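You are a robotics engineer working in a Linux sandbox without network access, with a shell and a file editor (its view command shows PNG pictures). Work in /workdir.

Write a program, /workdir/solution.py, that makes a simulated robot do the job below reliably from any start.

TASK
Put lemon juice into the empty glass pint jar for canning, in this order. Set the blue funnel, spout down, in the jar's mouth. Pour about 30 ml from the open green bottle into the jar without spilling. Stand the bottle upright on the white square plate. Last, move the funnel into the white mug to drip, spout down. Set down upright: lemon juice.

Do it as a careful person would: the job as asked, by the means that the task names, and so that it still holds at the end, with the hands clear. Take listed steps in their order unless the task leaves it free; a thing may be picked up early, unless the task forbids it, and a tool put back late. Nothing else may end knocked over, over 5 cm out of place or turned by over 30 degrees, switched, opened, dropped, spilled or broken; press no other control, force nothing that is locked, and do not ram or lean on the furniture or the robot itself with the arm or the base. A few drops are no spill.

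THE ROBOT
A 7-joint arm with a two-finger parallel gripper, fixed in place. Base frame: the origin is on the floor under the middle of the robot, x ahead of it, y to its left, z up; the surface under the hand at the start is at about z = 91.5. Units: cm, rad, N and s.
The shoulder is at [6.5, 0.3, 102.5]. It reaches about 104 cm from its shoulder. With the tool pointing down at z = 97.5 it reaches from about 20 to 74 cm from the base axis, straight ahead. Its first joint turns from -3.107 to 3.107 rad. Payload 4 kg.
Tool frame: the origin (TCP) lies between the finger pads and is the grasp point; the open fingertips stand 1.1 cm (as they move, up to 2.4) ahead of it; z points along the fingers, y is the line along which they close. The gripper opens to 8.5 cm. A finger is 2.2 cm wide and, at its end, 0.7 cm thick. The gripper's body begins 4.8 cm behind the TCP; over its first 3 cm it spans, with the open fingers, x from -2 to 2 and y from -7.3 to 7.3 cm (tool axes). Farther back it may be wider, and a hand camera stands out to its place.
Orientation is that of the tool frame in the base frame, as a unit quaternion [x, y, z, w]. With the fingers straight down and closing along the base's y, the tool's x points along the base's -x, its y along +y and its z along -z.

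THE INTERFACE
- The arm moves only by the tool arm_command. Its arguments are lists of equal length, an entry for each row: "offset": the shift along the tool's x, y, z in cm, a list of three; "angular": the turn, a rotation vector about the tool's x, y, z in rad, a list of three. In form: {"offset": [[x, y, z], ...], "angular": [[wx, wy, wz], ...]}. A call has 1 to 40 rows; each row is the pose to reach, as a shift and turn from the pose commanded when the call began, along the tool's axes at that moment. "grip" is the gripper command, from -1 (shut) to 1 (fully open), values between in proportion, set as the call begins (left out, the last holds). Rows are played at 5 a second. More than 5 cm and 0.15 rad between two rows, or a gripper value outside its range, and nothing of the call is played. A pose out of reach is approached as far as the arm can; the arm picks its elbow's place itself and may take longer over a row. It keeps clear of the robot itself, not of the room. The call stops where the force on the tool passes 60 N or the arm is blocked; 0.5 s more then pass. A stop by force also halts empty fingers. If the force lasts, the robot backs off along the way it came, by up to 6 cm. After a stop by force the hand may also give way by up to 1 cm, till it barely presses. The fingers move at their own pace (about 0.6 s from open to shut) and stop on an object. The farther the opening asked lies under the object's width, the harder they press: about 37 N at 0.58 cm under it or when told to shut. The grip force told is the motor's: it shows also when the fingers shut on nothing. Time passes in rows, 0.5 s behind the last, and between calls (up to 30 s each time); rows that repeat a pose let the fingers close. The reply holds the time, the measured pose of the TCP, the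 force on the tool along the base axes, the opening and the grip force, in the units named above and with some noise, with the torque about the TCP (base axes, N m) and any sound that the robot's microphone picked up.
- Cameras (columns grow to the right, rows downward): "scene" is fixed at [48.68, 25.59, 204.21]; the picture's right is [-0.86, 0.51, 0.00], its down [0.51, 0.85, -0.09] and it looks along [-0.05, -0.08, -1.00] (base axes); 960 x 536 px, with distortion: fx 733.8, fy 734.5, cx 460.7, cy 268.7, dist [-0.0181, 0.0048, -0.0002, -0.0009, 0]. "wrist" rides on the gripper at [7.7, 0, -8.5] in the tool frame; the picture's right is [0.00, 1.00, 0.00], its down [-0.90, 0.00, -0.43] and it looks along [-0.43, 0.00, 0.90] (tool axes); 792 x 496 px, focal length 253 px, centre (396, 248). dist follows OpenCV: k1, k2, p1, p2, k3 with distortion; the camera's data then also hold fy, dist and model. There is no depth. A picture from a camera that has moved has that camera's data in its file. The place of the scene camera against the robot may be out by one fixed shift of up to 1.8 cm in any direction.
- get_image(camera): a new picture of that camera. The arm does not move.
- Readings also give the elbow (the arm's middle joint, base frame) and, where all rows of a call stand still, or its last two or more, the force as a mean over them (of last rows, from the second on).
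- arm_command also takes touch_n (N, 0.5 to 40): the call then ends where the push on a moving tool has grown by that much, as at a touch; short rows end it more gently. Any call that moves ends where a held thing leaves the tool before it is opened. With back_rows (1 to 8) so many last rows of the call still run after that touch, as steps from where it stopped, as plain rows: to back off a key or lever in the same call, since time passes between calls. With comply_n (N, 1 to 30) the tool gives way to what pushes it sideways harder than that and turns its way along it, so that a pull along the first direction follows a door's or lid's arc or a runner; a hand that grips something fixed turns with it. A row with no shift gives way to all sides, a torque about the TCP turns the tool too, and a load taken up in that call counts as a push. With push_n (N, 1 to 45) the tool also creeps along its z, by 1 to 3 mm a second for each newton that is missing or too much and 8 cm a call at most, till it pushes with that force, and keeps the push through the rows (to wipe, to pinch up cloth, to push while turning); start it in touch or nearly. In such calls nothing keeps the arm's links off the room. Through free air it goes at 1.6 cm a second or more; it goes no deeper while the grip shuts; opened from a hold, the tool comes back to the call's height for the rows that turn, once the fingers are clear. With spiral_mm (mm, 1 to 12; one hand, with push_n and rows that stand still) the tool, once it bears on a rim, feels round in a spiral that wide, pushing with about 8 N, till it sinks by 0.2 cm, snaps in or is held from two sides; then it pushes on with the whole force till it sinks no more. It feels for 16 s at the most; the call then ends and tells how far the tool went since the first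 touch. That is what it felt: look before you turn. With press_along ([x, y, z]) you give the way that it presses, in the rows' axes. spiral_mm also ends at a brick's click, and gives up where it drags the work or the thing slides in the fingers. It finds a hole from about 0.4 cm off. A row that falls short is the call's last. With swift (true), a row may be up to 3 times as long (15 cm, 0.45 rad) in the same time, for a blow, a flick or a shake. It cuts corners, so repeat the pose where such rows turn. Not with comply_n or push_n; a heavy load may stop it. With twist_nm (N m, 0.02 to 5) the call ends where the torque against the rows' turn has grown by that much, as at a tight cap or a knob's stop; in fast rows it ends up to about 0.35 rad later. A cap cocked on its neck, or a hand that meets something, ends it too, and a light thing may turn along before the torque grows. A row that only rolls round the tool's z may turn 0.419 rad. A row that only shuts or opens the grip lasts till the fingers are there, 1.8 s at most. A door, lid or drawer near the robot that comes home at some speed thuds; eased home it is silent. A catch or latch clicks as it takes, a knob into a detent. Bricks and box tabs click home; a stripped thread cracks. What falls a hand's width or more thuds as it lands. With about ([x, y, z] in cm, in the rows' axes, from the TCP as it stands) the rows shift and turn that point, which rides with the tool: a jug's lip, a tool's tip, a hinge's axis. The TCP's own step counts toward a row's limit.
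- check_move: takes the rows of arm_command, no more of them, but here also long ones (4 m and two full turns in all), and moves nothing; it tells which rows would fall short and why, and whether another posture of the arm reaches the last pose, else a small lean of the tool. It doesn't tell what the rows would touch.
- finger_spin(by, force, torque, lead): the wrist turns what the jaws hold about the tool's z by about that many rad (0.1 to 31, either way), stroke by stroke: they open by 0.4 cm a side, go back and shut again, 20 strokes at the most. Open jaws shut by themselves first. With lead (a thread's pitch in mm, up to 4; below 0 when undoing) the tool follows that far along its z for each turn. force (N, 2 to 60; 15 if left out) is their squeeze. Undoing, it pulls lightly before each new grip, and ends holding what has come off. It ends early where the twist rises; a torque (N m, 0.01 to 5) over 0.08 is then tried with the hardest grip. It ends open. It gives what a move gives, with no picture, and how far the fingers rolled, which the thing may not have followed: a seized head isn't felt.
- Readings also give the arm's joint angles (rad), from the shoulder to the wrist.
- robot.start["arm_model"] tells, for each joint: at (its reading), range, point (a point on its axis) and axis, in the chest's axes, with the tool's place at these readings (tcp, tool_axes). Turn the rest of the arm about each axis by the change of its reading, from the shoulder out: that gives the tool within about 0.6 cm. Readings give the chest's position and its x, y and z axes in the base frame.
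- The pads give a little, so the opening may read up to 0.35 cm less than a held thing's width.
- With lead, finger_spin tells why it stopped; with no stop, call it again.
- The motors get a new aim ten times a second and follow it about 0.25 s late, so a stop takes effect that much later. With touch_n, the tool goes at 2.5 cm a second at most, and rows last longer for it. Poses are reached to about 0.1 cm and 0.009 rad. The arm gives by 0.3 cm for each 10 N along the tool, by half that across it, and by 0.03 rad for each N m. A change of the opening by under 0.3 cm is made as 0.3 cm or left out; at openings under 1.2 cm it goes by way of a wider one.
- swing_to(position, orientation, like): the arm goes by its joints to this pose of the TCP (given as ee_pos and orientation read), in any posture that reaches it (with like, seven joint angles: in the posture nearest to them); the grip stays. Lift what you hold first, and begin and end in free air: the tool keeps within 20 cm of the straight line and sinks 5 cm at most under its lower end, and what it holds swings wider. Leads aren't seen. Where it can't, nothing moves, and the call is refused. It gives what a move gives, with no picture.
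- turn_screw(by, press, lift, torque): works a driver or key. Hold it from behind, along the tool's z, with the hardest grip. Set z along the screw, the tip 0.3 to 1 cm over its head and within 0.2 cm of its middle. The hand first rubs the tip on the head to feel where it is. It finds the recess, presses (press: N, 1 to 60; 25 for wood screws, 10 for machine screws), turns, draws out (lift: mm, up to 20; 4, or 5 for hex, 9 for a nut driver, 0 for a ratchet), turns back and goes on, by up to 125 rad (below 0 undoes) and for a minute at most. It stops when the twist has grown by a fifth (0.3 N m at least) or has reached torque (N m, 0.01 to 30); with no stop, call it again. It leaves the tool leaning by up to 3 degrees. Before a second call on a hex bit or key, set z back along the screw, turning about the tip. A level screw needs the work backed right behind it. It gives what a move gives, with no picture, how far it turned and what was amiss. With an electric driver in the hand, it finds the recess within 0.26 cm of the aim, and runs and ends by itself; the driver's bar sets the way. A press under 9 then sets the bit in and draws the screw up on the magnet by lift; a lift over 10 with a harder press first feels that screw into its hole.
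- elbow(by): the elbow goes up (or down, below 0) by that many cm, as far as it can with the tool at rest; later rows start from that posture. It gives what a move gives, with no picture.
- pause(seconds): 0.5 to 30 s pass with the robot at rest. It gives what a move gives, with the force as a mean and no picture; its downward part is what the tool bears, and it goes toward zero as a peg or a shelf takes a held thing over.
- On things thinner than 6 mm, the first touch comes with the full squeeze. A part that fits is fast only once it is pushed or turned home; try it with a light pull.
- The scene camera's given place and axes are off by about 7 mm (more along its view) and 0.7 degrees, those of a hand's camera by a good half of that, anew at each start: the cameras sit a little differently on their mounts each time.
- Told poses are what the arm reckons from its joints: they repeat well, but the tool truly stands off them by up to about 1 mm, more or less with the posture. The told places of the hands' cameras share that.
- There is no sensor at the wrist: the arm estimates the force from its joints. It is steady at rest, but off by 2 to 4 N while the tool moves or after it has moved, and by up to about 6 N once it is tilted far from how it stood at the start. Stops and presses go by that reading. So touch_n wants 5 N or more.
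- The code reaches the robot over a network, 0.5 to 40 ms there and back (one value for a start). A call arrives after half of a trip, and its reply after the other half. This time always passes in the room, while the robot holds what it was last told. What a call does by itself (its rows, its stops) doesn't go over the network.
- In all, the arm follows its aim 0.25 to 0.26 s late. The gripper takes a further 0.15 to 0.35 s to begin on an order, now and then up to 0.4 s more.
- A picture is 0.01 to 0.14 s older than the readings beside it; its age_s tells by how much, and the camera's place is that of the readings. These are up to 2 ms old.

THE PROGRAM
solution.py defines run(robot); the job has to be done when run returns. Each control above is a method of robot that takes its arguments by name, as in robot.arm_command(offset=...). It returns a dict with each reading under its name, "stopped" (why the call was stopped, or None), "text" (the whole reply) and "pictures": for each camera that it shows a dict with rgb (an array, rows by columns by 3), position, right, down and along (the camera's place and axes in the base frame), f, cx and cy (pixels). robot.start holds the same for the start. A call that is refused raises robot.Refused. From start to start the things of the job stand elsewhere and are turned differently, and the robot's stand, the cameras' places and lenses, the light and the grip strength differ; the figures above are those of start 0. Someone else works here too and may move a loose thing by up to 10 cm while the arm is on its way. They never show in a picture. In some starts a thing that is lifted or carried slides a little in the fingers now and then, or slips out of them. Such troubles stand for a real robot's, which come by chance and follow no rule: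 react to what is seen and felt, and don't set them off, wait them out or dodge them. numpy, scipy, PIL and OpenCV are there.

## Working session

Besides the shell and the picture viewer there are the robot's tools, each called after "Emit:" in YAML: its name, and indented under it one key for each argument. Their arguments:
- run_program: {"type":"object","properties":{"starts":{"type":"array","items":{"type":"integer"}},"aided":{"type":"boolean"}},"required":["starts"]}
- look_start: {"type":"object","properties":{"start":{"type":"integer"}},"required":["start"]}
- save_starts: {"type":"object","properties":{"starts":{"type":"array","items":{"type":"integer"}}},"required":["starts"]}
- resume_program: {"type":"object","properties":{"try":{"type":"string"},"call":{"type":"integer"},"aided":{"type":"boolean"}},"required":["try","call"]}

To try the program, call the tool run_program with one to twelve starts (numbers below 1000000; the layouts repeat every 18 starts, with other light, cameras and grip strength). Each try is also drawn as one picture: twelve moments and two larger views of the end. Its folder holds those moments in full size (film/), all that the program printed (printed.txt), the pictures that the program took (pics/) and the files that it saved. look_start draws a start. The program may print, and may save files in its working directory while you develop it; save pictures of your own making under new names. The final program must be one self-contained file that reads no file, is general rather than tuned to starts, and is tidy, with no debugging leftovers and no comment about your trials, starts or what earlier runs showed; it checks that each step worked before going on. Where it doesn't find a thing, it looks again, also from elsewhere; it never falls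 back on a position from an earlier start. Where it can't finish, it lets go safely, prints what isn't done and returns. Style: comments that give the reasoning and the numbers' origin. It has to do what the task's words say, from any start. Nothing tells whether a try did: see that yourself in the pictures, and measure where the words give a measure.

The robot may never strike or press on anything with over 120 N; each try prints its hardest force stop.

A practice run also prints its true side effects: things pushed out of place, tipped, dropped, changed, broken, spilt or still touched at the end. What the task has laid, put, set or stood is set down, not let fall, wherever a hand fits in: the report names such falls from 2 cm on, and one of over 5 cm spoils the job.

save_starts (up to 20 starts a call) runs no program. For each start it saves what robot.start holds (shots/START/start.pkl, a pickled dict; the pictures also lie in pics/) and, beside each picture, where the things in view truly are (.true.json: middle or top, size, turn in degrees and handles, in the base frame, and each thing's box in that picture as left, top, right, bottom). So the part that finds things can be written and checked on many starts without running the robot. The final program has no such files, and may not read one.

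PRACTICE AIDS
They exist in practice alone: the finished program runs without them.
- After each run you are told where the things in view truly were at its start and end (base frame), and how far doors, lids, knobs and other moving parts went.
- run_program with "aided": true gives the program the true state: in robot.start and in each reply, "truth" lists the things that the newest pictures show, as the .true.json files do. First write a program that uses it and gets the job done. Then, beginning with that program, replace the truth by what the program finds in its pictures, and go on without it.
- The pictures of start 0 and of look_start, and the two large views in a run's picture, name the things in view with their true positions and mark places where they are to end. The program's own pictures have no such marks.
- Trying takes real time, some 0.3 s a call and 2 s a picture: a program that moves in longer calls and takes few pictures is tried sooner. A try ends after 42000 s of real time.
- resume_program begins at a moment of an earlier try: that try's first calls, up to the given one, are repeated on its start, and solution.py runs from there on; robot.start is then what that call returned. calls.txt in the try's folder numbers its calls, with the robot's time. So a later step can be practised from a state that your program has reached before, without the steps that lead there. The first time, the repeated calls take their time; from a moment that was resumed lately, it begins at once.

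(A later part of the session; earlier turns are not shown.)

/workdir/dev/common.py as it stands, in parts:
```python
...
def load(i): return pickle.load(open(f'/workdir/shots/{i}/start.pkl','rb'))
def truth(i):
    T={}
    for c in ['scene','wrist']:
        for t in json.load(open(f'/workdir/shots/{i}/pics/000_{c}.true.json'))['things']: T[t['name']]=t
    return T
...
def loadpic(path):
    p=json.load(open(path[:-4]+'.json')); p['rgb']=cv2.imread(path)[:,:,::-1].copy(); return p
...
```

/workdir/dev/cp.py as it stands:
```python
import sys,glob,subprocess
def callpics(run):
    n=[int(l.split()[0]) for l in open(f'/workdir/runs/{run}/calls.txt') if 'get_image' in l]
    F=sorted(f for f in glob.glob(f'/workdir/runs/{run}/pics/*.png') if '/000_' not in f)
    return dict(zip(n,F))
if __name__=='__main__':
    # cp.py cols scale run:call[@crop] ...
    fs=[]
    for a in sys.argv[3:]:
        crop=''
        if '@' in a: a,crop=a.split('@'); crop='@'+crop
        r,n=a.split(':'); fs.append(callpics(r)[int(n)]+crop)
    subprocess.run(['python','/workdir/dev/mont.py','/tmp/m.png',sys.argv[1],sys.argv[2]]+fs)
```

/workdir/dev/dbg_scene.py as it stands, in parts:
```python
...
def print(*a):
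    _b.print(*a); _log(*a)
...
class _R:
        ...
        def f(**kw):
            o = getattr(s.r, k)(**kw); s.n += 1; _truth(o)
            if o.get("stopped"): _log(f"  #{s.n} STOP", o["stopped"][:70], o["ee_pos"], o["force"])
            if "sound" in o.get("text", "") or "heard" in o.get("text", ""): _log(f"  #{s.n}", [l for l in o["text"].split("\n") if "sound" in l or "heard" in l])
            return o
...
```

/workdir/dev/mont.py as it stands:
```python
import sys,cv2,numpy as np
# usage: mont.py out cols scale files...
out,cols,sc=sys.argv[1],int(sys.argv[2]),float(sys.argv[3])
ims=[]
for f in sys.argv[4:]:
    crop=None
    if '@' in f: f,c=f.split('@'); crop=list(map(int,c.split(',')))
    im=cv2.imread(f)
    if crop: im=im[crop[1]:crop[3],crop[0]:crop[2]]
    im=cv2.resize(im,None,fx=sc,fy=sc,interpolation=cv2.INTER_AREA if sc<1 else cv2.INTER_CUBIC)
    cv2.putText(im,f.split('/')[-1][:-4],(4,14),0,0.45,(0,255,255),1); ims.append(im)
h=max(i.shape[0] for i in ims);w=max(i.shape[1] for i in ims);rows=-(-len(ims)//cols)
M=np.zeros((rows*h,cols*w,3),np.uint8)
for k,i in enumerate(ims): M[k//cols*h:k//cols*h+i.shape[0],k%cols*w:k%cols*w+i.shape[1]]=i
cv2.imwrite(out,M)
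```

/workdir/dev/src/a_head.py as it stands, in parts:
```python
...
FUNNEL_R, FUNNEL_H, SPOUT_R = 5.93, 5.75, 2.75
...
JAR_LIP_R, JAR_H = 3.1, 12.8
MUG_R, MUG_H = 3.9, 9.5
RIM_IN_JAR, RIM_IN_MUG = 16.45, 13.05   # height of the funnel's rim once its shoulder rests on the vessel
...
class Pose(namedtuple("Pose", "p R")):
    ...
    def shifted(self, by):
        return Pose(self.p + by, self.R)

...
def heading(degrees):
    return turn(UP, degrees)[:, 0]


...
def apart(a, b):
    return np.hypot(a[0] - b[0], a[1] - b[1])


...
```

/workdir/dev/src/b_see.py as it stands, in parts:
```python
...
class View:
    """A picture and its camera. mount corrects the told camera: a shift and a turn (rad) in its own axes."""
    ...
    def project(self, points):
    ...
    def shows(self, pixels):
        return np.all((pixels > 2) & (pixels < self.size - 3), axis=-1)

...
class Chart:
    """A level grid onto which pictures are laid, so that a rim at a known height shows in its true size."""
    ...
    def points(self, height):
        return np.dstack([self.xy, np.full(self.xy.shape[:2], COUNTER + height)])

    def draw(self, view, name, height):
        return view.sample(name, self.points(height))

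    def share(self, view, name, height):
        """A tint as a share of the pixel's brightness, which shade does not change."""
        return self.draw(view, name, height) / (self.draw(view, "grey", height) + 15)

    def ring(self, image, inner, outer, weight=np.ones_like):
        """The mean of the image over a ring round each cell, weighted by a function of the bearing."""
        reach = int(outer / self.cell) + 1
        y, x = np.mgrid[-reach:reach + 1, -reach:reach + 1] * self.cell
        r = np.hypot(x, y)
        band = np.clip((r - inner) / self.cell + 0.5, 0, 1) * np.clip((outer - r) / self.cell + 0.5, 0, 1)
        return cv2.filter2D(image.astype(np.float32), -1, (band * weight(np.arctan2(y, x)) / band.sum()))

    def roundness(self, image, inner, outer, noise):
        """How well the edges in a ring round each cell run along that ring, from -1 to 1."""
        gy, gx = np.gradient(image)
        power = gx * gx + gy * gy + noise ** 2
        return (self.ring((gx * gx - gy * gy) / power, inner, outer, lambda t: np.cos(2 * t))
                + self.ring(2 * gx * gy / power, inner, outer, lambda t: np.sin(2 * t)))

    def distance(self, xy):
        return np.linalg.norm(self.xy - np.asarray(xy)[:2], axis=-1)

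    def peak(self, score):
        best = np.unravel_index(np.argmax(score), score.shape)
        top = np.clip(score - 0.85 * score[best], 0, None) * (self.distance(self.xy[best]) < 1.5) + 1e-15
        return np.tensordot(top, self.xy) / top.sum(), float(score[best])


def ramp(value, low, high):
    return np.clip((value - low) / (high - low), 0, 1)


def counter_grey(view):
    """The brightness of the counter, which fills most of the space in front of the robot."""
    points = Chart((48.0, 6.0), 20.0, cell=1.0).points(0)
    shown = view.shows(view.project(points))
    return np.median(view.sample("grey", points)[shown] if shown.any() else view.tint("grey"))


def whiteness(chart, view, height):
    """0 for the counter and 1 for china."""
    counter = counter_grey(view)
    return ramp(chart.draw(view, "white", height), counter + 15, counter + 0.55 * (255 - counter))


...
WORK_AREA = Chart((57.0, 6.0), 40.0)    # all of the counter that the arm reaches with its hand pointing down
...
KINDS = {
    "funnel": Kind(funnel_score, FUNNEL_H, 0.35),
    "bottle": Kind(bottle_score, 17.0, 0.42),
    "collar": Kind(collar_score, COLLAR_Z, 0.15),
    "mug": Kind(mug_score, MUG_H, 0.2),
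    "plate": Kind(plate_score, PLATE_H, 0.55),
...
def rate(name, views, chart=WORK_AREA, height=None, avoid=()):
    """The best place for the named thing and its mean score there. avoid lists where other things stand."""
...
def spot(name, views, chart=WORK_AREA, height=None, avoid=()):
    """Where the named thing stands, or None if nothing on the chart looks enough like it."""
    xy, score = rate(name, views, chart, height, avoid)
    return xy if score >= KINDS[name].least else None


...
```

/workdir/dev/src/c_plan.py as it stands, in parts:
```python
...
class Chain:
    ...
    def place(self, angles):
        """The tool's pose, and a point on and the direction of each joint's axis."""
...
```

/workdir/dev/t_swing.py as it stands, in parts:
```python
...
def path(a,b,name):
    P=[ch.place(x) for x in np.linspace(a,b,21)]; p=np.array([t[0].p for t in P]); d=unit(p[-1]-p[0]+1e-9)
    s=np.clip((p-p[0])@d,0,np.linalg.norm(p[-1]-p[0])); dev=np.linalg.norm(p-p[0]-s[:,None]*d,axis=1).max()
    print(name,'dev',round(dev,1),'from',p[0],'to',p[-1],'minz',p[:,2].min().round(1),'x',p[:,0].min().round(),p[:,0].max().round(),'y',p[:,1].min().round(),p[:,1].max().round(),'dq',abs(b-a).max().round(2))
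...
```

View /tmp/m.png

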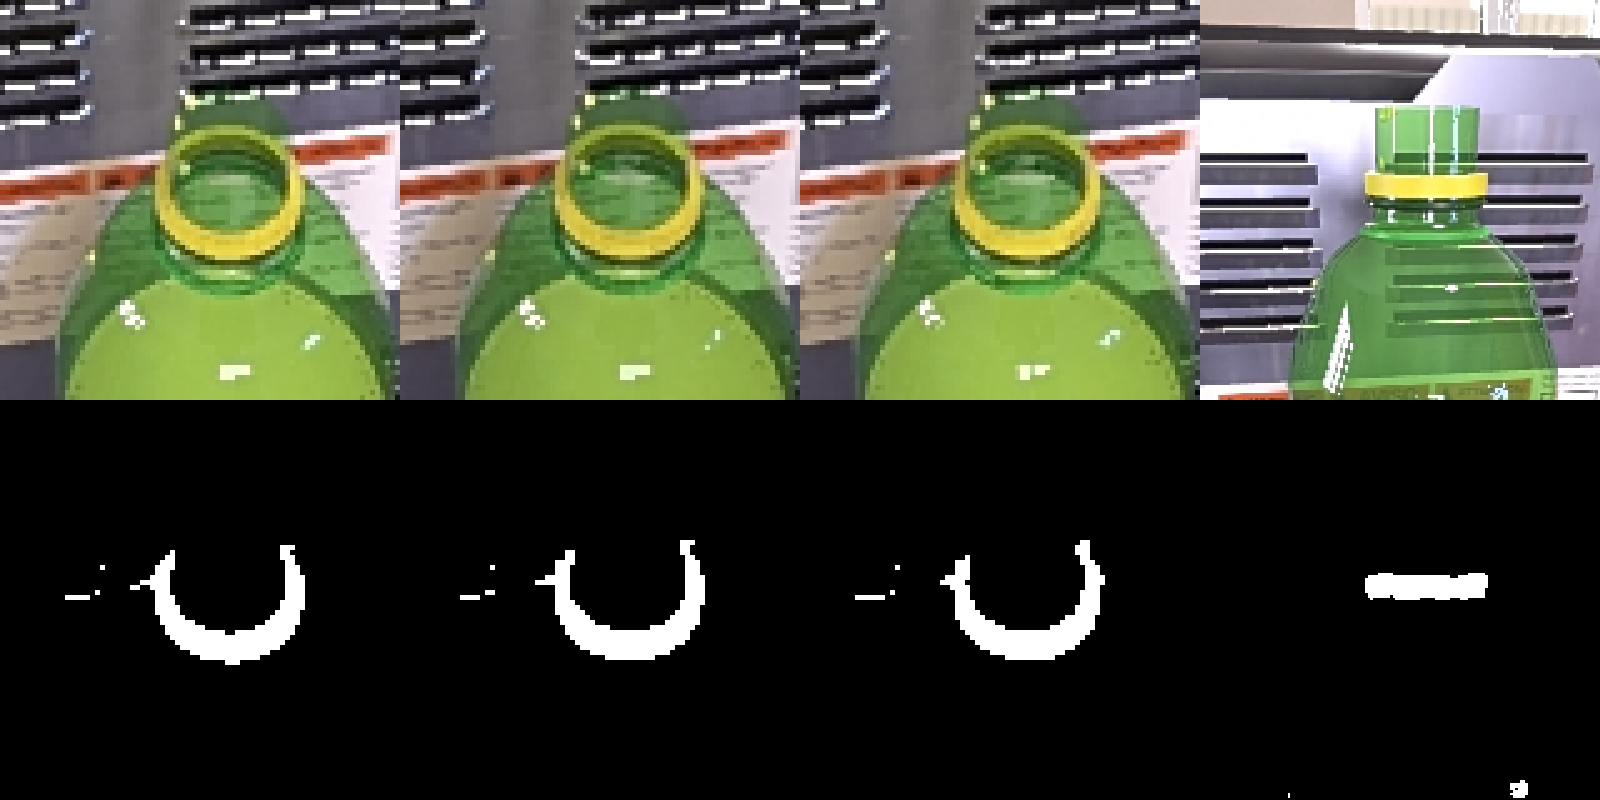

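```bash
cd /workdir/dev
cat > t_surv.py <<'EOF'
import sys,glob,re,os,pickle
import common as C
from cp import callpics
exec(open('src/a_head.py').read()); exec(open('src/b_see.py').read())
def surveys():
    """(run, call of scene picture, files) for every survey"""
    for run in sorted(os.listdir('../runs')):
        if run[:3] < '011' or not os.path.exists(f'../runs/{run}/calls.txt'): continue
        L=[l.split() for l in open(f'../runs/{run}/calls.txt') if l[:1].isdigit()]
        k=[l[-1] for l in L]; cp=callpics(run)
        for i in range(len(k)-8):
            if k[i:i+3]==['swing_to','get_image','get_image'] and 'scene' in cp[int(L[i+1][0])]:
                n=int(L[i+1][0]); ns=[c for c in cp if c>=n][:5]
                yield run,n,[cp[c] for c in ns]
if __name__=='__main__':
    for r,n,F in surveys(): print(r,n,[f[-9:-4] for f in F])
EOF
python t_surv.py | awk '{print $1}' | uniq -c | tr '\n' ' '; python - <<'EOF'
import sys; sys.path.insert(0,'/workdir/dev')
import common as C, numpy as np
for i in range(18):
    s=C.load(i); p=s['pictures']['wrist']; T=C.truth(i)
    R=C.Rot.from_quat(s['orientation']).as_matrix()
    print(i, p['f'], p['cx'],p['cy'], R.T@(np.array(p['position'])-s['ee_pos']), R.T@np.array(p['along']), {k[-6:]:v['centre'][:2] for k,v in T.items() if any(w in k for w in ('pint','mug','funnel','juice'))})
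EOF
```

```text
      6 011_start0       5 011_start13       6 011_start16       6 011_start5       1 012_start0       1 012_start10       1 012_start16       1 012_start17       1 012_start2       1 012_start5       9 013_start0       9 013_start10       6 013_start17       9 013_start2 0 253.0 396.0 248.0 [ 7.613  0.02  -8.425] [-0.427 -0.     0.904] {'funnel': [47.7, 4.5], 'nt jar': [52.8, 18.7], 'bottle': [52.5, 29.0], 'mug': [37.5, 18.9]}
1 253.0 396.0 248.0 [ 7.65  0.04 -8.36] [-0.429  0.     0.903] {'funnel': [50.8, -5.8], 'nt jar': [41.9, 8.6], 'bottle': [61.2, 12.6], 'mug': [32.3, -6.4]}
2 253.0 396.0 248.0 [ 7.703  0.06  -8.385] [-0.428  0.001  0.904] {'funnel': [49.2, -4.2], 'nt jar': [51.4, 14.4], 'bottle': [53.4, 27.4], 'mug': [35.0, -10.8]}
3 253.0 396.0 248.0 [ 7.71 -0.04 -8.38] [-0.431  0.     0.902] {'funnel': [54.6, 5.5], 'nt jar': [39.9, 6.6], 'bottle': [51.0, 23.4], 'mug': [37.1, -11.7]}
4 253.0 396.0 248.0 [ 7.683 -0.055 -8.375] [-0.429  0.001  0.903] {'funnel': [56.5, -3.0], 'nt jar': [43.6, 14.8], 'bottle': [57.6, 26.5], 'mug': [40.6, 0.1]}
5 253.0 396.0 248.0 [ 7.68   0.038 -8.39 ] [-0.43  -0.002  0.903] {'funnel': [49.7, -6.9], 'nt jar': [48.3, 19.7], 'bottle': [37.9, 11.7], 'mug': [34.6, -12.2]}
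6 253.0 396.0 248.0 [ 7.67  0.   -8.38] [-0.431  0.     0.902] {'funnel': [48.7, -4.7], 'nt jar': [32.1, 11.0], 'bottle': [51.3, 17.3], 'mug': [33.2, -14.5]}
7 253.0 396.0 248.0 [ 7.697 -0.03  -8.365] [-0.432 -0.001  0.902] {'funnel': [48.4, -5.7], 'nt jar': [39.7, 10.2], 'bottle': [55.3, 21.5], 'mug': [36.3, -16.3]}
8 253.0 396.0 248.0 [ 7.633 -0.017 -8.425] [-0.43   0.001  0.903] {'funnel': [50.9, -2.3], 'nt jar': [31.1, 12.4], 'bottle': [64.0, 14.2], 'mug': [31.3, -7.1]}
9 253.0 396.0 248.0 [ 7.9    0.056 -8.31 ] [-0.43  -0.     0.903] {'funnel': [55.0, -5.4], 'nt jar': [46.5, 17.7], 'bottle': [68.6, 27.8], 'mug': [40.4, 3.7]}
10 253.0 396.0 248.0 [ 7.653  0.    -8.385] [-0.429 -0.001  0.903] {'funnel': [49.1, -4.6], 'nt jar': [49.6, 16.1], 'bottle': [50.9, 28.1], 'mug': [36.4, 13.2]}
11 253.0 396.0 248.0 [ 7.663 -0.033 -8.415] [-0.427 -0.001  0.904] {'funnel': [51.5, 2.0], 'nt jar': [46.4, 17.8], 'bottle': [64.2, 25.1], 'mug': [37.0, 4.6]}
12 253.0 396.0 248.0 [ 7.75  0.03 -8.35] [-0.431 -0.001  0.902] {'funnel': [50.5, -4.0], 'nt jar': [44.1, 18.9], 'bottle': [65.8, 26.1], 'mug': [35.4, -8.9]}
13 253.0 396.0 248.0 [ 7.683  0.007 -8.395] [-0.431 -0.001  0.902] {'funnel': [51.9, 3.5], 'nt jar': [51.3, 30.7], 'bottle': [65.1, 32.4], 'mug': [37.4, 10.2]}
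14 253.0 396.0 248.0 [ 7.74  0.05 -8.35] [-0.431 -0.     0.902] {'funnel': [51.5, -3.0], 'nt jar': [40.6, 12.2], 'bottle': [61.0, 23.8], 'mug': [36.5, -8.1]}
15 253.0 396.0 248.0 [ 7.723  0.011 -8.385] [-0.43  -0.001  0.903] {'funnel': [48.0, -3.6], 'nt jar': [35.7, 11.1], 'bottle': [54.7, 28.9], 'mug': [32.3, -8.9]}
16 253.0 396.0 248.0 [ 7.647  0.032 -8.375] [-0.431 -0.     0.902] {'funnel': [43.0, 1.9], 'nt jar': [62.7, 30.3], 'bottle': [48.7, 31.3], 'mug': [32.9, 19.9]}
17 253.0 396.0 248.0 [ 7.73  -0.012 -8.39 ] [-0.429  0.001  0.903] {'funnel': [47.7, 2.9], 'nt jar': [50.5, 27.3], 'bottle': [63.5, 21.7], 'mug': [33.3, -6.2]}Traceback (most recent call last):
  File "/workdir/dev/t_surv.py", line 16, in <module>
    for r,n,F in surveys(): print(r,n,[f[-9:-4] for f in F])
                 ~~~~~~~^^
  File "/workdir/dev/t_surv.py", line 12, in surveys
    if k[i:i+3]==['swing_to','get_image','get_image'] and 'scene' in cp[int(L[i+1][0])]:
                                                                     ~~^^^^^^^^^^^^^^^^
KeyError: 19
```

```bash
cd /workdir/dev; cat > t_surv.py <<'EOF'
import sys,glob,re,os,pickle
import common as C
from cp import callpics
exec(open('src/a_head.py').read()); exec(open('src/b_see.py').read())
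N={'funnel':'canning funnel','bottle':'lemon juice bottle','jar':'pint jar'}
def tr(i):
    T=C.truth(i); o={k:np.array(T[v]['centre'][:2]) for k,v in N.items() if v in T}
    for k,t in T.items():
        if 'mug' in k: o['mug']=np.array(t['centre'][:2])-1.9*heading(t['yaw'])[:2]
        if 'plate' in k: o['plate']=np.array(t['centre'][:2])
        if 'gallon' in k: o['berries']=np.array(t['centre'][:2])
    return o
def surveys(lo='011'):
    """(run, call of scene picture, files) for every survey"""
    for run in sorted(os.listdir('../runs')):
        if run[:3] < lo or run[:3]=='014' or not os.path.exists(f'../runs/{run}/calls.txt'): continue
        L=[l.split() for l in open(f'../runs/{run}/calls.txt') if l[:1].isdigit()]
        k=[l[-1] for l in L]; cp=callpics(run)
        for i in range(len(k)-8):
            if k[i:i+3]==['swing_to','get_image','get_image'] and 'scene' in cp.get(int(L[i+1][0]),''):
                n=int(L[i+1][0]); ns=[c for c in cp if c>=n][:5]
                yield run,n,[cp[c] for c in ns]
def setup(F):
    V=[View(C.loadpic(f)) for f in F]; S,W=V[0],V[1:]
    hs=(FUNNEL_H,RIM_IN_MUG,RIM_IN_JAR); R=[rate('funnel',W,height=h) for h in hs]; b=int(np.argmax([s for _,s in R]))
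    seen=spot('funnel',[S],Chart(R[b][0],10.),hs[b])
    if seen is not None and apart(seen,R[b][0])<4: S=S.shifted(R[b][0]-seen)
    return S,W,b,R[b][0]
def clear(view,pts):
    if view.picture.get('dist') is not None and view.size[0]>900: return view.shows(view.project(pts))
    px=view.project(pts); u,v=np.moveaxis((px-view.middle)/view.focal,-1,0); u=abs(u)
    return view.shows(px)&~((v>0.55)|((u>0.28)&(v>0.08+0.5*np.clip(u-0.5,0,None))))
if __name__=='__main__':
    S=list(surveys()); runs={}
    for r,n,F in S: runs.setdefault(r,[]).append((n,F))
    for r,l in runs.items():
        T=tr(int(r.split('start')[1])%18)
        for n,F in (l[:2] if r=='018_start24' else [l[0],l[-1]] if len(l)>1 else l):
            Sv,W,b,f=setup(F); V=W+[Sv]; s=f'{r:12s}{n:4d} f{b} '
            for k in ('jar','mug','bottle'):
                if (k,b) in (('jar',2),('mug',1)): s+=' '*38; continue
                kind=KINDS[k]; pts=WORK_AREA.points(kind.height)
                sc=np.array([kind.score(WORK_AREA,v,kind.height) for v in V]); sh=np.array([v.shows(v.project(pts)) for v in V]); cl=np.array([clear(v,pts) for v in V])
                t=T[k]
                old=(sc*sh).sum(0)/np.maximum(sh.sum(0),3); new=(sc*cl).sum(0)/np.maximum(cl.sum(0),3); top=np.sort(sc*sh,0)[-3:].mean(0)
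                if k=='bottle': t=WORK_AREA.peak(old)[0]
                ok=np.ones_like(old,bool)
                if k=='jar':
                    for a in (f,rate('bottle',V)[0],rate('mug',V)[0] if b!=1 else f): ok&=WORK_AREA.distance(a)>6
                near=WORK_AREA.distance(t)<3; far=(WORK_AREA.distance(t)>6)&ok
                s+=k[:3]+' '+' '.join(f'{m[near].max():.2f}/{m[far].max():.2f}' for m in (old,new,top))+' | '
            print(s,flush=True)
EOF
timeout 570 python t_surv.py
```

```text
011_start0     4 f0 jar 0.25/0.12 0.30/0.14 0.33/0.15 | mug 0.46/0.13 0.47/0.14 0.57/0.19 | bot 0.75/0.21 0.74/0.21 0.82/0.29 | 
011_start0    59 f0 jar 0.24/0.12 0.23/0.14 0.30/0.16 | mug 0.33/0.12 0.46/0.13 0.49/0.18 | bot 0.63/0.22 0.71/0.27 0.78/0.34 | 
011_start13    4 f0 jar 0.30/0.12 0.31/0.11 0.33/0.14 | mug 0.51/0.12 0.51/0.15 0.56/0.16 | bot 0.74/0.32 0.74/0.32 0.79/0.44 | 
011_start13  147 f1 jar 0.30/0.11 0.37/0.13 0.39/0.14 |                                       bot 0.81/0.14 0.81/0.14 0.84/0.17 | 
011_start16    4 f0 jar 0.29/0.14 0.29/0.13 0.34/0.18 | mug 0.37/0.10 0.31/0.12 0.60/0.14 | bot 0.67/0.17 0.74/0.17 0.81/0.26 | 
011_start16  221 f2                                       mug 0.37/0.09 0.28/0.13 0.47/0.13 | bot 0.77/0.16 0.77/0.16 0.84/0.26 | 
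011_start5     4 f0 jar 0.27/0.12 0.27/0.12 0.29/0.15 | mug 0.52/0.10 0.60/0.10 0.60/0.16 | bot 0.75/0.08 0.73/0.08 0.79/0.13 | 
011_start5   287 f0 jar 0.26/0.13 0.27/0.13 0.29/0.14 | mug 0.42/0.11 0.56/0.10 0.56/0.11 | bot 0.62/0.10 0.74/0.10 0.74/0.13 | 
012_start0     4 f0 jar 0.25/0.13 0.31/0.13 0.33/0.15 | mug 0.47/0.12 0.49/0.14 0.59/0.18 | bot 0.75/0.21 0.74/0.21 0.82/0.29 | 
012_start10    4 f0 jar 0.20/0.11 0.25/0.15 0.26/0.17 | mug 0.52/0.12 0.54/0.13 0.60/0.17 | bot 0.78/0.16 0.77/0.16 0.84/0.24 | 
012_start16    4 f0 jar 0.28/0.14 0.28/0.14 0.33/0.18 | mug 0.38/0.09 0.32/0.12 0.61/0.14 | bot 0.67/0.17 0.74/0.17 0.81/0.26 | 
012_start17    4 f0 jar 0.38/0.13 0.40/0.14 0.43/0.18 | mug 0.48/0.10 0.60/0.12 0.64/0.15 | bot 0.68/0.17 0.68/0.17 0.75/0.23 | 
012_start2     4 f0 jar 0.23/0.10 0.27/0.12 0.32/0.16 | mug 0.44/0.13 0.55/0.14 0.59/0.17 | bot 0.74/0.16 0.74/0.16 0.80/0.24 | 
012_start5     4 f0 jar 0.27/0.12 0.26/0.12 0.29/0.15 | mug 0.51/0.10 0.60/0.10 0.60/0.16 | bot 0.75/0.08 0.73/0.08 0.79/0.13 | 
013_start0     4 f0 jar 0.25/0.12 0.30/0.13 0.33/0.15 | mug 0.46/0.13 0.49/0.14 0.59/0.18 | bot 0.75/0.21 0.75/0.21 0.83/0.29 | 
013_start0   299 f2                                       mug 0.49/0.14 0.53/0.17 0.60/0.18 | bot 0.74/0.30 0.74/0.30 0.81/0.41 | 
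013_start10    4 f0 jar 0.21/0.12 0.26/0.15 0.27/0.16 | mug 0.53/0.11 0.55/0.12 0.60/0.17 | bot 0.79/0.16 0.77/0.16 0.85/0.23 | 
013_start10  270 f2                                       mug 0.54/0.12 0.56/0.13 0.59/0.15 | bot 0.78/0.19 0.78/0.19 0.82/0.28 | 
013_start17    4 f0 jar 0.37/0.14 0.39/0.15 0.42/0.17 | mug 0.48/0.11 0.60/0.12 0.62/0.15 | bot 0.70/0.17 0.70/0.17 0.77/0.23 | 
013_start17  165 f1 jar 0.35/0.13 0.40/0.14 0.47/0.17 |                                       bot 0.77/0.18 0.77/0.18 0.83/0.23 | 
013_start2     4 f0 jar 0.24/0.11 0.28/0.13 0.33/0.16 | mug 0.45/0.12 0.38/0.14 0.59/0.18 | bot 0.75/0.15 0.74/0.15 0.81/0.22 | 
013_start2   241 f2                                       mug 0.04/0.43 0.05/0.48 0.08/0.67 | bot 0.71/0.20 0.71/0.20 0.77/0.27 | 
015_start0     4 f0 jar 0.24/0.13 0.30/0.13 0.32/0.15 | mug 0.46/0.13 0.48/0.14 0.60/0.19 | bot 0.75/0.20 0.75/0.20 0.83/0.29 | 
015_start0   133 f2                                       mug 0.49/0.14 0.52/0.16 0.59/0.19 | bot 0.74/0.28 0.74/0.28 0.81/0.38 | 
015_start1     4 f0 jar 0.26/0.13 0.26/0.15 0.30/0.18 | mug 0.39/0.12 0.56/0.12 0.56/0.18 | bot 0.77/0.13 0.77/0.13 0.86/0.19 | 
015_start1   112 f2                                       mug 0.48/0.14 0.66/0.14 0.66/0.14 | bot 0.76/0.12 0.76/0.12 0.85/0.18 | 
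015_start10    4 f0 jar 0.20/0.12 0.24/0.15 0.26/0.17 | mug 0.53/0.11 0.55/0.12 0.61/0.17 | bot 0.79/0.16 0.78/0.15 0.85/0.23 | 
015_start10  133 f2                                       mug 0.54/0.11 0.57/0.12 0.61/0.18 | bot 0.78/0.20 0.78/0.20 0.83/0.30 | 
015_start2     4 f0 jar 0.22/0.11 0.26/0.13 0.32/0.16 | mug 0.45/0.11 0.39/0.14 0.59/0.17 | bot 0.75/0.15 0.75/0.15 0.81/0.22 | 
015_start2   129 f2                                       mug 0.46/0.12 0.38/0.12 0.61/0.17 | bot 0.72/0.20 0.72/0.20 0.78/0.29 | 
015_start3     4 f0 jar 0.24/0.13 0.24/0.13 0.27/0.16 | mug 0.57/0.17 0.61/0.18 0.63/0.22 | bot 0.80/0.12 0.79/0.11 0.84/0.21 | 
015_start3   112 f2                                       mug 0.43/0.14 0.56/0.16 0.56/0.19 | bot 0.65/0.15 0.80/0.18 0.81/0.24 | 
015_start4     4 f0 jar 0.21/0.12 0.27/0.11 0.28/0.18 | mug 0.47/0.13 0.47/0.13 0.54/0.15 | bot 0.77/0.17 0.77/0.17 0.82/0.25 | 
015_start4   112 f2                                       mug 0.28/0.09 0.52/0.12 0.52/0.12 | bot 0.70/0.15 0.75/0.15 0.77/0.26 | 
015_start6     4 f0 jar 0.20/0.15 0.20/0.12 0.27/0.20 | mug 0.43/0.10 0.40/0.11 0.61/0.15 | bot 0.77/0.10 0.81/0.10 0.87/0.16 | 
015_start6   116 f2                                       mug 0.51/0.12 0.51/0.12 0.51/0.17 | bot 0.81/0.13 0.82/0.16 0.85/0.21 | 
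015_start7     4 f0 jar 0.21/0.10 0.21/0.13 0.23/0.16 | mug 0.31/0.14 0.44/0.11 0.44/0.16 | bot 0.80/0.16 0.80/0.16 0.88/0.24 | 
015_start7   116 f2                                       mug 0.43/0.13 0.43/0.13 0.43/0.16 | bot 0.77/0.15 0.80/0.20 0.82/0.26 | 
017_start0     4 f0 jar 0.24/0.12 0.29/0.13 0.31/0.15 | mug 0.45/0.13 0.48/0.14 0.60/0.19 | bot 0.75/0.20 0.75/0.20 0.84/0.29 | 
017_start0   145 f1 jar 0.33/0.13 0.37/0.15 0.41/0.16 |                                       bot 0.79/0.18 0.79/0.18 0.86/0.26 | 
017_start1     4 f0 jar 0.26/0.12 0.26/0.16 0.31/0.18 | mug 0.39/0.12 0.58/0.12 0.58/0.18 | bot 0.77/0.13 0.77/0.13 0.86/0.19 | 
017_start1   121 f1 jar 0.33/0.14 0.33/0.15 0.42/0.17 |                                       bot 0.74/0.17 0.74/0.17 0.82/0.23 | 
017_start10    4 f0 jar 0.19/0.12 0.24/0.15 0.26/0.16 | mug 0.53/0.11 0.55/0.13 0.61/0.17 | bot 0.79/0.16 0.77/0.15 0.85/0.23 | 
017_start10  136 f1 jar 0.29/0.11 0.35/0.15 0.37/0.16 |                                       bot 0.71/0.18 0.71/0.18 0.87/0.25 | 
017_start3     4 f0 jar 0.25/0.13 0.25/0.13 0.28/0.16 | mug 0.58/0.17 0.62/0.18 0.63/0.22 | bot 0.80/0.12 0.79/0.12 0.85/0.20 | 
017_start3   112 f1 jar 0.32/0.12 0.32/0.11 0.37/0.16 |                                       bot 0.83/0.16 0.83/0.16 0.89/0.20 | 
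018_start20    4 f0 jar 0.26/0.14 0.32/0.16 0.34/0.22 | mug 0.44/0.13 0.41/0.13 0.62/0.16 | bot 0.78/0.17 0.78/0.17 0.82/0.26 | 
018_start20  210 f1 jar 0.27/0.12 0.34/0.14 0.41/0.21 |                                       bot 0.82/0.19 0.82/0.19 0.85/0.25 | 
018_start22    4 f0 jar 0.17/0.14 0.21/0.14 0.24/0.18 | mug 0.45/0.09 0.45/0.11 0.57/0.14 | bot 0.74/0.18 0.74/0.18 0.82/0.26 | 
018_start22  150 f1 jar 0.30/0.14 0.37/0.14 0.41/0.19 |                                       bot 0.79/0.18 0.79/0.18 0.86/0.20 | 
018_start23    4 f0 jar 0.26/0.14 0.29/0.13 0.32/0.18 | mug 0.43/0.13 0.53/0.13 0.60/0.15 | bot 0.75/0.08 0.73/0.08 0.81/0.12 | 
018_start23  131 f1 jar 0.37/0.14 0.42/0.14 0.45/0.18 |                                       bot 0.83/0.17 0.83/0.17 0.88/0.26 | 
018_start24    4 f0 jar 0.12/0.12 0.21/0.14 0.21/0.15 | mug 0.39/0.12 0.41/0.12 0.58/0.14 | bot 0.62/0.07 0.59/0.07 0.80/0.12 | 
018_start24   15 f0 jar 0.15/0.14 0.16/0.14 0.20/0.14 | mug 0.55/0.12 0.55/0.12 0.55/0.14 | bot 0.62/0.09 0.62/0.10 0.79/0.14 | 
018_start25    4 f0 jar 0.24/0.11 0.23/0.11 0.26/0.14 | mug 0.30/0.11 0.49/0.14 0.49/0.20 | bot 0.76/0.17 0.76/0.17 0.84/0.24 | 
018_start25  131 f1 jar 0.34/0.12 0.34/0.12 0.36/0.15 |                                       bot 0.81/0.18 0.81/0.18 0.85/0.28 | 
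018_start26    4 f0 jar 0.19/0.13 0.22/0.14 0.28/0.17 | mug 0.54/0.10 0.66/0.11 0.68/0.13 | bot 0.77/0.15 0.77/0.15 0.84/0.22 | 
018_start26  155 f1 jar 0.24/0.13 0.29/0.13 0.37/0.17 |                                       bot 0.78/0.15 0.78/0.15 0.83/0.22 | 
018_start27    4 f0 jar 0.17/0.12 0.22/0.13 0.26/0.18 | mug 0.52/0.14 0.52/0.14 0.61/0.22 | bot 0.75/0.25 0.75/0.25 0.81/0.33 | 
018_start27  233 f1 jar 0.30/0.13 0.37/0.13 0.41/0.18 |                                       bot 0.83/0.18 0.83/0.18 0.88/0.21 | 
018_start29    4 f0 jar 0.21/0.12 0.26/0.13 0.27/0.18 | mug 0.52/0.11 0.55/0.15 0.59/0.15 | bot 0.75/0.15 0.75/0.15 0.81/0.20 | 
018_start29  131 f1 jar 0.26/0.13 0.32/0.14 0.37/0.17 |                                       bot 0.77/0.15 0.77/0.15 0.84/0.18 | 
```

```bash
cd /workdir/dev; cat > t_jar.py <<'EOF'
exec(open('t_surv.py').read().split("if __name__")[0])
if not os.path.exists('/tmp/jarset.pkl'):
    runs={}
    for r,n,F in surveys(): runs.setdefault(r,[]).append((n,F))
    D=[]
    for r,l in runs.items():
        if r[:3] in ('011','012','015') and r not in ('011_start13','011_start16','011_start5','015_start4','015_start6','015_start7','015_start2'): continue
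        T=tr(int(r.split('start')[1])%18)
        for n,F in (l[:2] if r=='018_start24' else l[:1]):
            S,W,b,f=setup(F); V=W+[S]
            D.append((r,n,F,S.place-np.array(S.picture['position']),T['jar'],[f,rate('bottle',V)[0],rate('mug',V)[0]]))
    pickle.dump(D,open('/tmp/jarset.pkl','wb'))
D=pickle.load(open('/tmp/jarset.pkl','rb'))
def load(d):
    V=[View(C.loadpic(f)) for f in d[2]]; return V[1:]+[V[0].shifted(d[3][:2])]
if __name__=='__main__':
    rows=[]
    for d in D:
        if d[0] in sys.argv[1:] and d[1]==4:
            V=load(d); ch=Chart(d[4],7,0.05)
            rows.append(np.hstack([cv2.remap(v.picture['rgb'][...,::-1].copy(),v.project(ch.points(JAR_H)).astype(np.float32),None,cv2.INTER_CUBIC) for v in V]))
            print(d[0],[round(rate('jar',[v],Chart(d[4],6),avoid=d[5])[1],2) for v in V], rate('jar',V,avoid=d[5]+[d[4]]))
    cv2.imwrite('/tmp/m.png',np.vstack(rows))
EOF
python t_jar.py 018_start22 018_start24 018_start27 018_start26 017_start10
```

```text
017_start10 [0.28, 0.23, 0.41, 0.11, 0.46] (array([25.808, 31.476]), 0.12237515300512314)
018_start22 [0.25, 0.35, 0.34, 0.15, 0.42] (array([30.377, 35.679]), 0.13877519965171814)
018_start24 [0.15, 0.36, 0.21, 0.13, 0.47] (array([87.053, 30.451]), 0.12281394998232524)
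018_start26 [0.17, 0.4, 0.26, 0.18, 0.3] (array([83.179, 45.933]), 0.13086670637130737)
018_start27 [0.27, 0.28, 0.4, 0.15, 0.35] (array([30.347, 35.38 ]), 0.12356521934270859)
```

View /tmp/m.png

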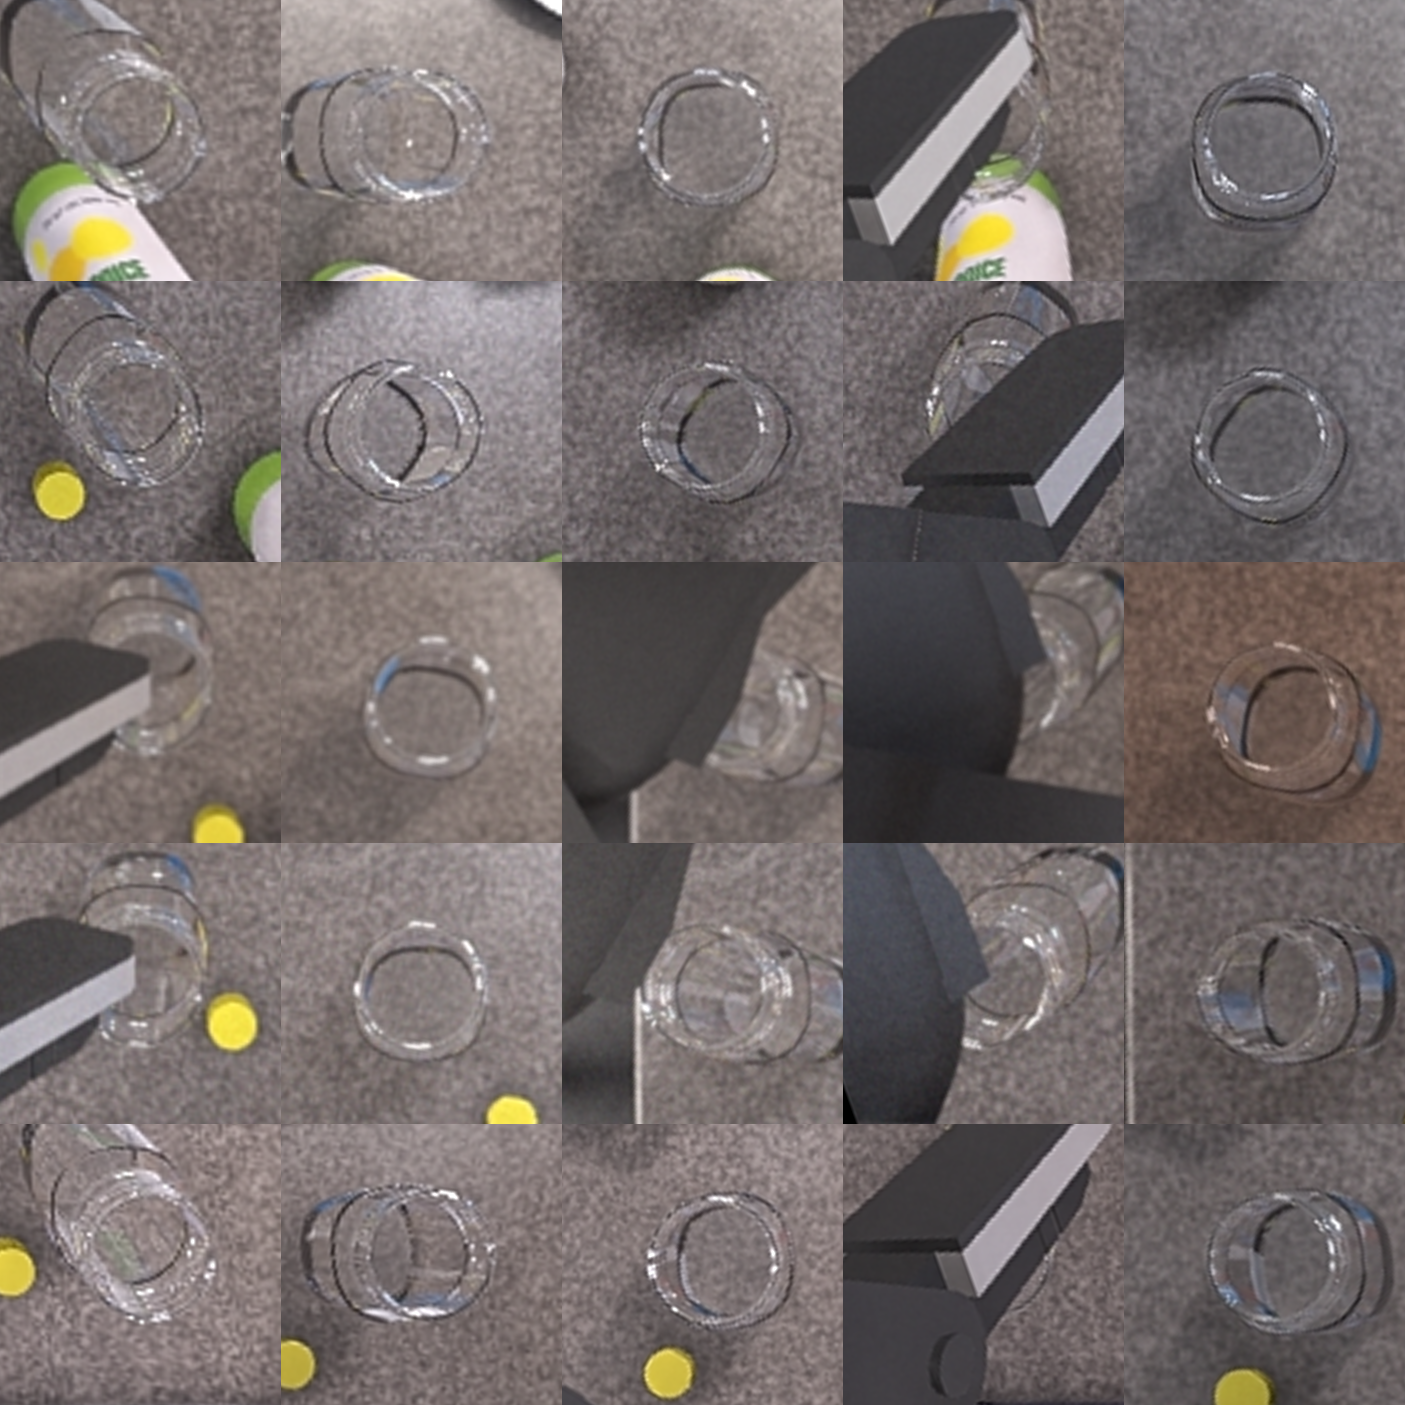

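```bash
cd /workdir/dev; cat > t_jar2.py <<'EOF'
exec(open('t_jar.py').read().split("if __name__")[0])
ch=WORK_AREA; pts=ch.points(JAR_H); res={}
def variants(v):
    grey=ch.draw(v,'grey',JAR_H)
    tinted=[ramp(ch.share(v,n,JAR_H),.3,.6) for n in ('blue','green','red')]
    filled=np.maximum.reduce(tinted+[whiteness(ch,v,JAR_H),ramp(grey/counter_grey(v),.65,.45)])
    k=(1-ramp(ch.ring(filled,-1,MUG_R),.2,.45)); L=np.log(grey+20)
    return {f'r{a}-{b}n{n}':ch.roundness(L,a,b,n)*k for a,b in ((2.75,3.45),(2.4,3.8),(2.0,4.0)) for n in (.05,.1)}
for d in D:
    V=load(d); S=[variants(v) for v in V]; cl=np.array([clear(v,pts) for v in V])
    cos=np.array([(v.place[2]-pts[...,2])/np.linalg.norm(v.place-pts,axis=-1) for v in V])
    ok=np.ones(pts.shape[:2],bool)
    for a in d[5]: ok&=ch.distance(a)>6
    near=ch.distance(d[4])<2; far=(ch.distance(d[4])>6)&ok
    for name in S[0]:
        for dil in (1,5):
            sc=np.array([cv2.dilate(s[name],cv2.getStructuringElement(cv2.MORPH_ELLIPSE,(dil,dil))) for s in S])
            for p,fl in ((0,3),(4,2),(8,2),(8,1.5),(16,1.5)):
                w=cl*cos**p; m=(sc*w).sum(0)/np.maximum(w.sum(0),fl)
                res.setdefault((name,dil,p,fl),[]).append((m[near].max(),m[far].max()))
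    del V,S
out=[]
for k,l in res.items():
    l=np.array(l); out.append((l[:,0].min()/l[:,1].max(),k,l[:,0].min(),np.median(l[:,0]),np.median(l[:,1]),l[:,1].max(),(l[:,0]/l[:,1]).min()))
for o in sorted(out)[::-1][:22]: print(f'{o[0]:.2f}',o[1],np.round(o[2:],3))
print(len(D))
EOF
timeout 570 python t_jar2.py
```

```text
Traceback (most recent call last):
  File "/workdir/dev/t_jar2.py", line 1, in <module>
    exec(open('t_jar.py').read().split("if __name__")[0])
    ~~~~^^^^^^^^^^^^^^^^^^^^^^^^^^^^^^^^^^^^^^^^^^^^^^^^^
  File "<string>", line 1
    exec(open('t_surv.py').read().split("
                                        ^
SyntaxError: unterminated string literal (detected at line 1)
```

```bash
cd /workdir/dev; sed -i '1s/.*/exec(open("t_jar.py").read().rsplit("if __name__",1)[0])/' t_jar2.py; timeout 570 python t_jar2.py
```

```text
1.33 ('r2.0-4.0n0.05', 1, 8, 1.5) [0.176 0.232 0.101 0.132 1.492]
1.26 ('r2.4-3.8n0.05', 1, 8, 1.5) [0.19  0.263 0.116 0.151 1.411]
1.24 ('r2.0-4.0n0.05', 1, 16, 1.5) [0.145 0.236 0.089 0.116 1.76 ]
1.22 ('r2.4-3.8n0.05', 5, 8, 1.5) [0.21  0.288 0.131 0.172 1.414]
1.18 ('r2.4-3.8n0.1', 5, 8, 1.5) [0.144 0.185 0.102 0.122 1.25 ]
1.17 ('r2.0-4.0n0.05', 5, 16, 1.5) [0.145 0.25  0.1   0.123 1.475]
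1.17 ('r2.0-4.0n0.05', 1, 4, 2) [0.145 0.214 0.091 0.124 1.628]
1.16 ('r2.0-4.0n0.05', 5, 8, 1.5) [0.176 0.248 0.108 0.151 1.643]
1.16 ('r2.4-3.8n0.05', 5, 16, 1.5) [0.173 0.29  0.116 0.149 1.435]
1.15 ('r2.4-3.8n0.05', 1, 4, 2) [0.157 0.24  0.106 0.136 1.579]
1.14 ('r2.0-4.0n0.05', 1, 8, 2) [0.132 0.215 0.083 0.115 1.73 ]
1.12 ('r2.75-3.45n0.05', 1, 8, 1.5) [0.228 0.286 0.149 0.203 1.125]
1.11 ('r2.75-3.45n0.05', 1, 8, 2) [0.171 0.272 0.132 0.153 1.5  ]
1.11 ('r2.4-3.8n0.05', 1, 8, 2) [0.142 0.241 0.102 0.128 1.754]
1.11 ('r2.4-3.8n0.05', 5, 4, 2) [0.173 0.277 0.121 0.156 1.607]
1.11 ('r2.4-3.8n0.05', 1, 16, 1.5) [0.156 0.267 0.107 0.14  1.737]
1.10 ('r2.0-4.0n0.1', 1, 8, 1.5) [0.113 0.148 0.078 0.102 1.253]
1.10 ('r2.75-3.45n0.05', 1, 4, 2) [0.189 0.271 0.14  0.172 1.292]
1.09 ('r2.4-3.8n0.05', 5, 8, 2) [0.157 0.267 0.109 0.144 1.487]
1.09 ('r2.75-3.45n0.05', 5, 8, 1.5) [0.254 0.342 0.166 0.233 1.191]
1.09 ('r2.4-3.8n0.1', 1, 8, 1.5) [0.125 0.169 0.088 0.115 1.237]
1.08 ('r2.75-3.45n0.1', 5, 16, 1.5) [0.154 0.228 0.125 0.142 1.346]
24
```

```bash
cd /workdir/dev; cat > t_jar3.py <<'EOF'
exec(open("t_jar.py").read().rsplit("if __name__",1)[0])
ch=WORK_AREA; pts=ch.points(JAR_H); ims=[]
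def score(v):
    grey=ch.draw(v,'grey',JAR_H)
    tinted=[ramp(ch.share(v,n,JAR_H),.3,.6) for n in ('blue','green','red')]
    filled=np.maximum.reduce(tinted+[whiteness(ch,v,JAR_H),ramp(grey/counter_grey(v),.65,.45)])
    k=(1-ramp(ch.ring(filled,-1,MUG_R),.2,.45)); L=np.log(grey+20)
    return ch.roundness(L,2.2,3.9,.05)*k
for d in D:
    V=load(d); sc=np.array([score(v) for v in V]); cl=np.array([clear(v,pts) for v in V])
    cos=np.array([(v.place[2]-pts[...,2])/np.linalg.norm(v.place-pts,axis=-1) for v in V])
    ok=np.ones(pts.shape[:2],bool)
    for a in d[5]: ok&=ch.distance(a)>6
    near=ch.distance(d[4])<2; far=(ch.distance(d[4])>6)&ok
    w=cl*cos**8; m=(sc*w).sum(0)/np.maximum(w.sum(0),1.5)
    i=np.unravel_index(np.argmax(m*far),m.shape); j=np.unravel_index(np.argmax(m*near),m.shape)
    print(d[0],d[1],f'{m[j]:.2f}',sc[:,j[0],j[1]].round(2),w[:,j[0],j[1]].round(1),f'| {m[i]:.2f}',ch.xy[i].round(0),sc[:,i[0],i[1]].round(2),w[:,i[0],i[1]].round(1))
    if d[0][:3]=='018':
        im=cv2.remap(V[-1].picture['rgb'][...,::-1].copy(),V[-1].project(pts).astype(np.float32),None,cv2.INTER_LINEAR)
        ims+=[im,cv2.applyColorMap(np.clip(m*ok*900,0,255).astype(np.uint8),cv2.COLORMAP_JET)]
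cv2.imwrite('/tmp/m.png',np.vstack([np.hstack(ims[i:i+4]) for i in range(0,16,4)]))
EOF
timeout 570 python t_jar3.py
```

```text
011_start13 4 0.25 [0.21 0.24 0.18 0.18 0.3 ] [0.  0.2 0.6 0.  1. ] | 0.11 [62. 46.] [-0.   -0.06 -0.   -0.    0.18] [0.  0.  0.1 0.  0.9]
011_start16 4 0.25 [0.06 0.13 0.14 0.1  0.33] [0.  0.1 0.5 0.1 0.9] | 0.12 [26. 18.] [ 0.01  0.14  0.   -0.    0.09] [0.  0.9 0.  0.  0.6]
011_start5 4 0.24 [0.16 0.17 0.19 0.13 0.32] [0.1 0.5 0.9 0.  0.9] | 0.12 [ 29. -12.] [0.07 0.01 0.   0.05 0.16] [0.8 0.  0.  0.  0.7]
013_start0 4 0.27 [0.17 0.26 0.3  0.04 0.25] [0.1 0.3 1.  0.  1. ] | 0.11 [25. 12.] [-0.    0.12 -0.01  0.    0.09] [0.  0.9 0.  0.  0.7]
013_start10 4 0.26 [0.14 0.17 0.28 0.01 0.29] [0.2 0.4 1.  0.  0.9] | 0.10 [26. 32.] [ 0.11 -0.01  0.02 -0.    0.18] [0.  0.  0.  0.  0.9]
013_start17 4 0.34 [0.27 0.34 0.33 0.2  0.35] [0.1 0.3 0.8 0.  1. ] | 0.10 [26.  3.] [ 0.13  0.   -0.    0.01  0.06] [0.8 0.  0.  0.  0.7]
013_start2 4 0.28 [0.17 0.16 0.31 0.01 0.32] [0.2 0.4 1.  0.  0.9] | 0.11 [31. -6.] [ 0.11 -0.03 -0.    0.03  0.1 ] [1.  0.  0.  0.  0.5]
015_start2 4 0.28 [0.17 0.14 0.3  0.01 0.32] [0.2 0.4 1.  0.  0.9] | 0.12 [31. -6.] [ 0.13 -0.03 -0.    0.02  0.1 ] [1.  0.  0.  0.  0.5]
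015_start4 4 0.20 [0.13 0.1  0.25 0.   0.25] [0.3 0.6 0.8 0.  0.8] | 0.09 [33. 32.] [-0.    0.04  0.01  0.    0.17] [0.1 0.5 0.  0.  0.7]
015_start6 4 0.25 [-0.    0.32  0.13  0.07  0.17] [0.  0.9 0.  0.  0.4] | 0.13 [28. -8.] [ 0.16 -0.08  0.   -0.01  0.08] [0.9 0.  0.  0.  0.5]
015_start7 4 0.20 [0.13 0.13 0.18 0.11 0.3 ] [0.5 0.7 0.6 0.  0.9] | 0.11 [ 32. -13.] [ 0.16 -0.09 -0.    0.04  0.06] [0.8 0.  0.  0.  0.6]
017_start0 4 0.26 [0.19 0.23 0.28 0.04 0.26] [0.1 0.3 1.  0.  1. ] | 0.10 [25. 12.] [-0.    0.12 -0.01 -0.    0.09] [0.  0.9 0.  0.  0.7]
017_start1 4 0.20 [0.09 0.15 0.16 0.19 0.35] [0.5 0.7 0.6 0.5 0.9] | 0.14 [25. -2.] [ 0.17  0.    0.   -0.05  0.1 ] [0.9 0.  0.  0.  0.7]
017_start10 4 0.25 [0.13 0.14 0.28 0.   0.29] [0.2 0.4 1.  0.  0.9] | 0.11 [26. 32.] [ 0.1  -0.01  0.02 -0.    0.17] [0.1 0.  0.  0.  0.9]
017_start3 4 0.21 [0.09 0.19 0.17 0.17 0.34] [0.6 0.7 0.5 0.5 0.9] | 0.11 [32. 36.] [-0.01  0.12  0.    0.    0.17] [0.1 0.4 0.  0.  0.7]
018_start20 4 0.25 [ 0.19  0.2   0.29 -0.01  0.24] [0.2 0.4 1.  0.  1. ] | 0.12 [31. -6.] [ 0.15 -0.05  0.    0.02  0.09] [1.  0.  0.  0.  0.8]
018_start22 4 0.20 [0.08 0.12 0.17 0.   0.33] [0.3 0.7 0.8 0.  0.9] | 0.09 [31. 32.] [ 0.1  -0.05 -0.1   0.05  0.16] [0.1 0.  0.  0.  0.8]
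018_start23 4 0.26 [0.17 0.15 0.25 0.04 0.33] [0.2 0.5 0.9 0.  1. ] | 0.11 [20. 23.] [-0.01  0.12  0.01  0.    0.11] [0.  0.6 0.  0.  0.8]
018_start24 4 0.26 [-0.04  0.24  0.01 -0.    0.28] [0.  0.9 0.  0.  0.8] | 0.10 [26. 14.] [-0.   0.1 -0.   0.   0.1] [0.  0.9 0.  0.  0.7]
018_start24 15 0.19 [-0.01  0.09 -0.02  0.01  0.34] [0.  0.  0.  0.  0.8] | 0.10 [ 51. -22.] [ 0.03  0.   -0.    0.19  0.  ] [0.2 0.  0.  0.7 0.4]
018_start25 4 0.20 [0.14 0.21 0.17 0.12 0.24] [0.5 0.8 0.6 0.  0.8] | 0.09 [25. 16.] [-0.01  0.1   0.01  0.    0.09] [0.  0.9 0.  0.  0.7]
018_start26 4 0.27 [0.03 0.31 0.18 0.06 0.21] [0.  1.  0.  0.  0.7] | 0.14 [50. 31.] [0.08 0.11 0.11 0.04 0.17] [0.1 0.3 0.6 0.  0.8]
018_start27 4 0.22 [ 0.08  0.03  0.3  -0.01  0.28] [0.2 0.5 1.  0.  0.8] | 0.11 [42. 35.] [ 0.01  0.19  0.2  -0.    0.04] [0.  0.3 0.4 0.  0.6]
018_start29 4 0.24 [ 0.13  0.1   0.25 -0.02  0.32] [0.2 0.6 0.9 0.  1. ] | 0.11 [50. 42.] [0.04 0.14 0.06 0.01 0.17] [0.  0.1 0.3 0.  0.8]
```

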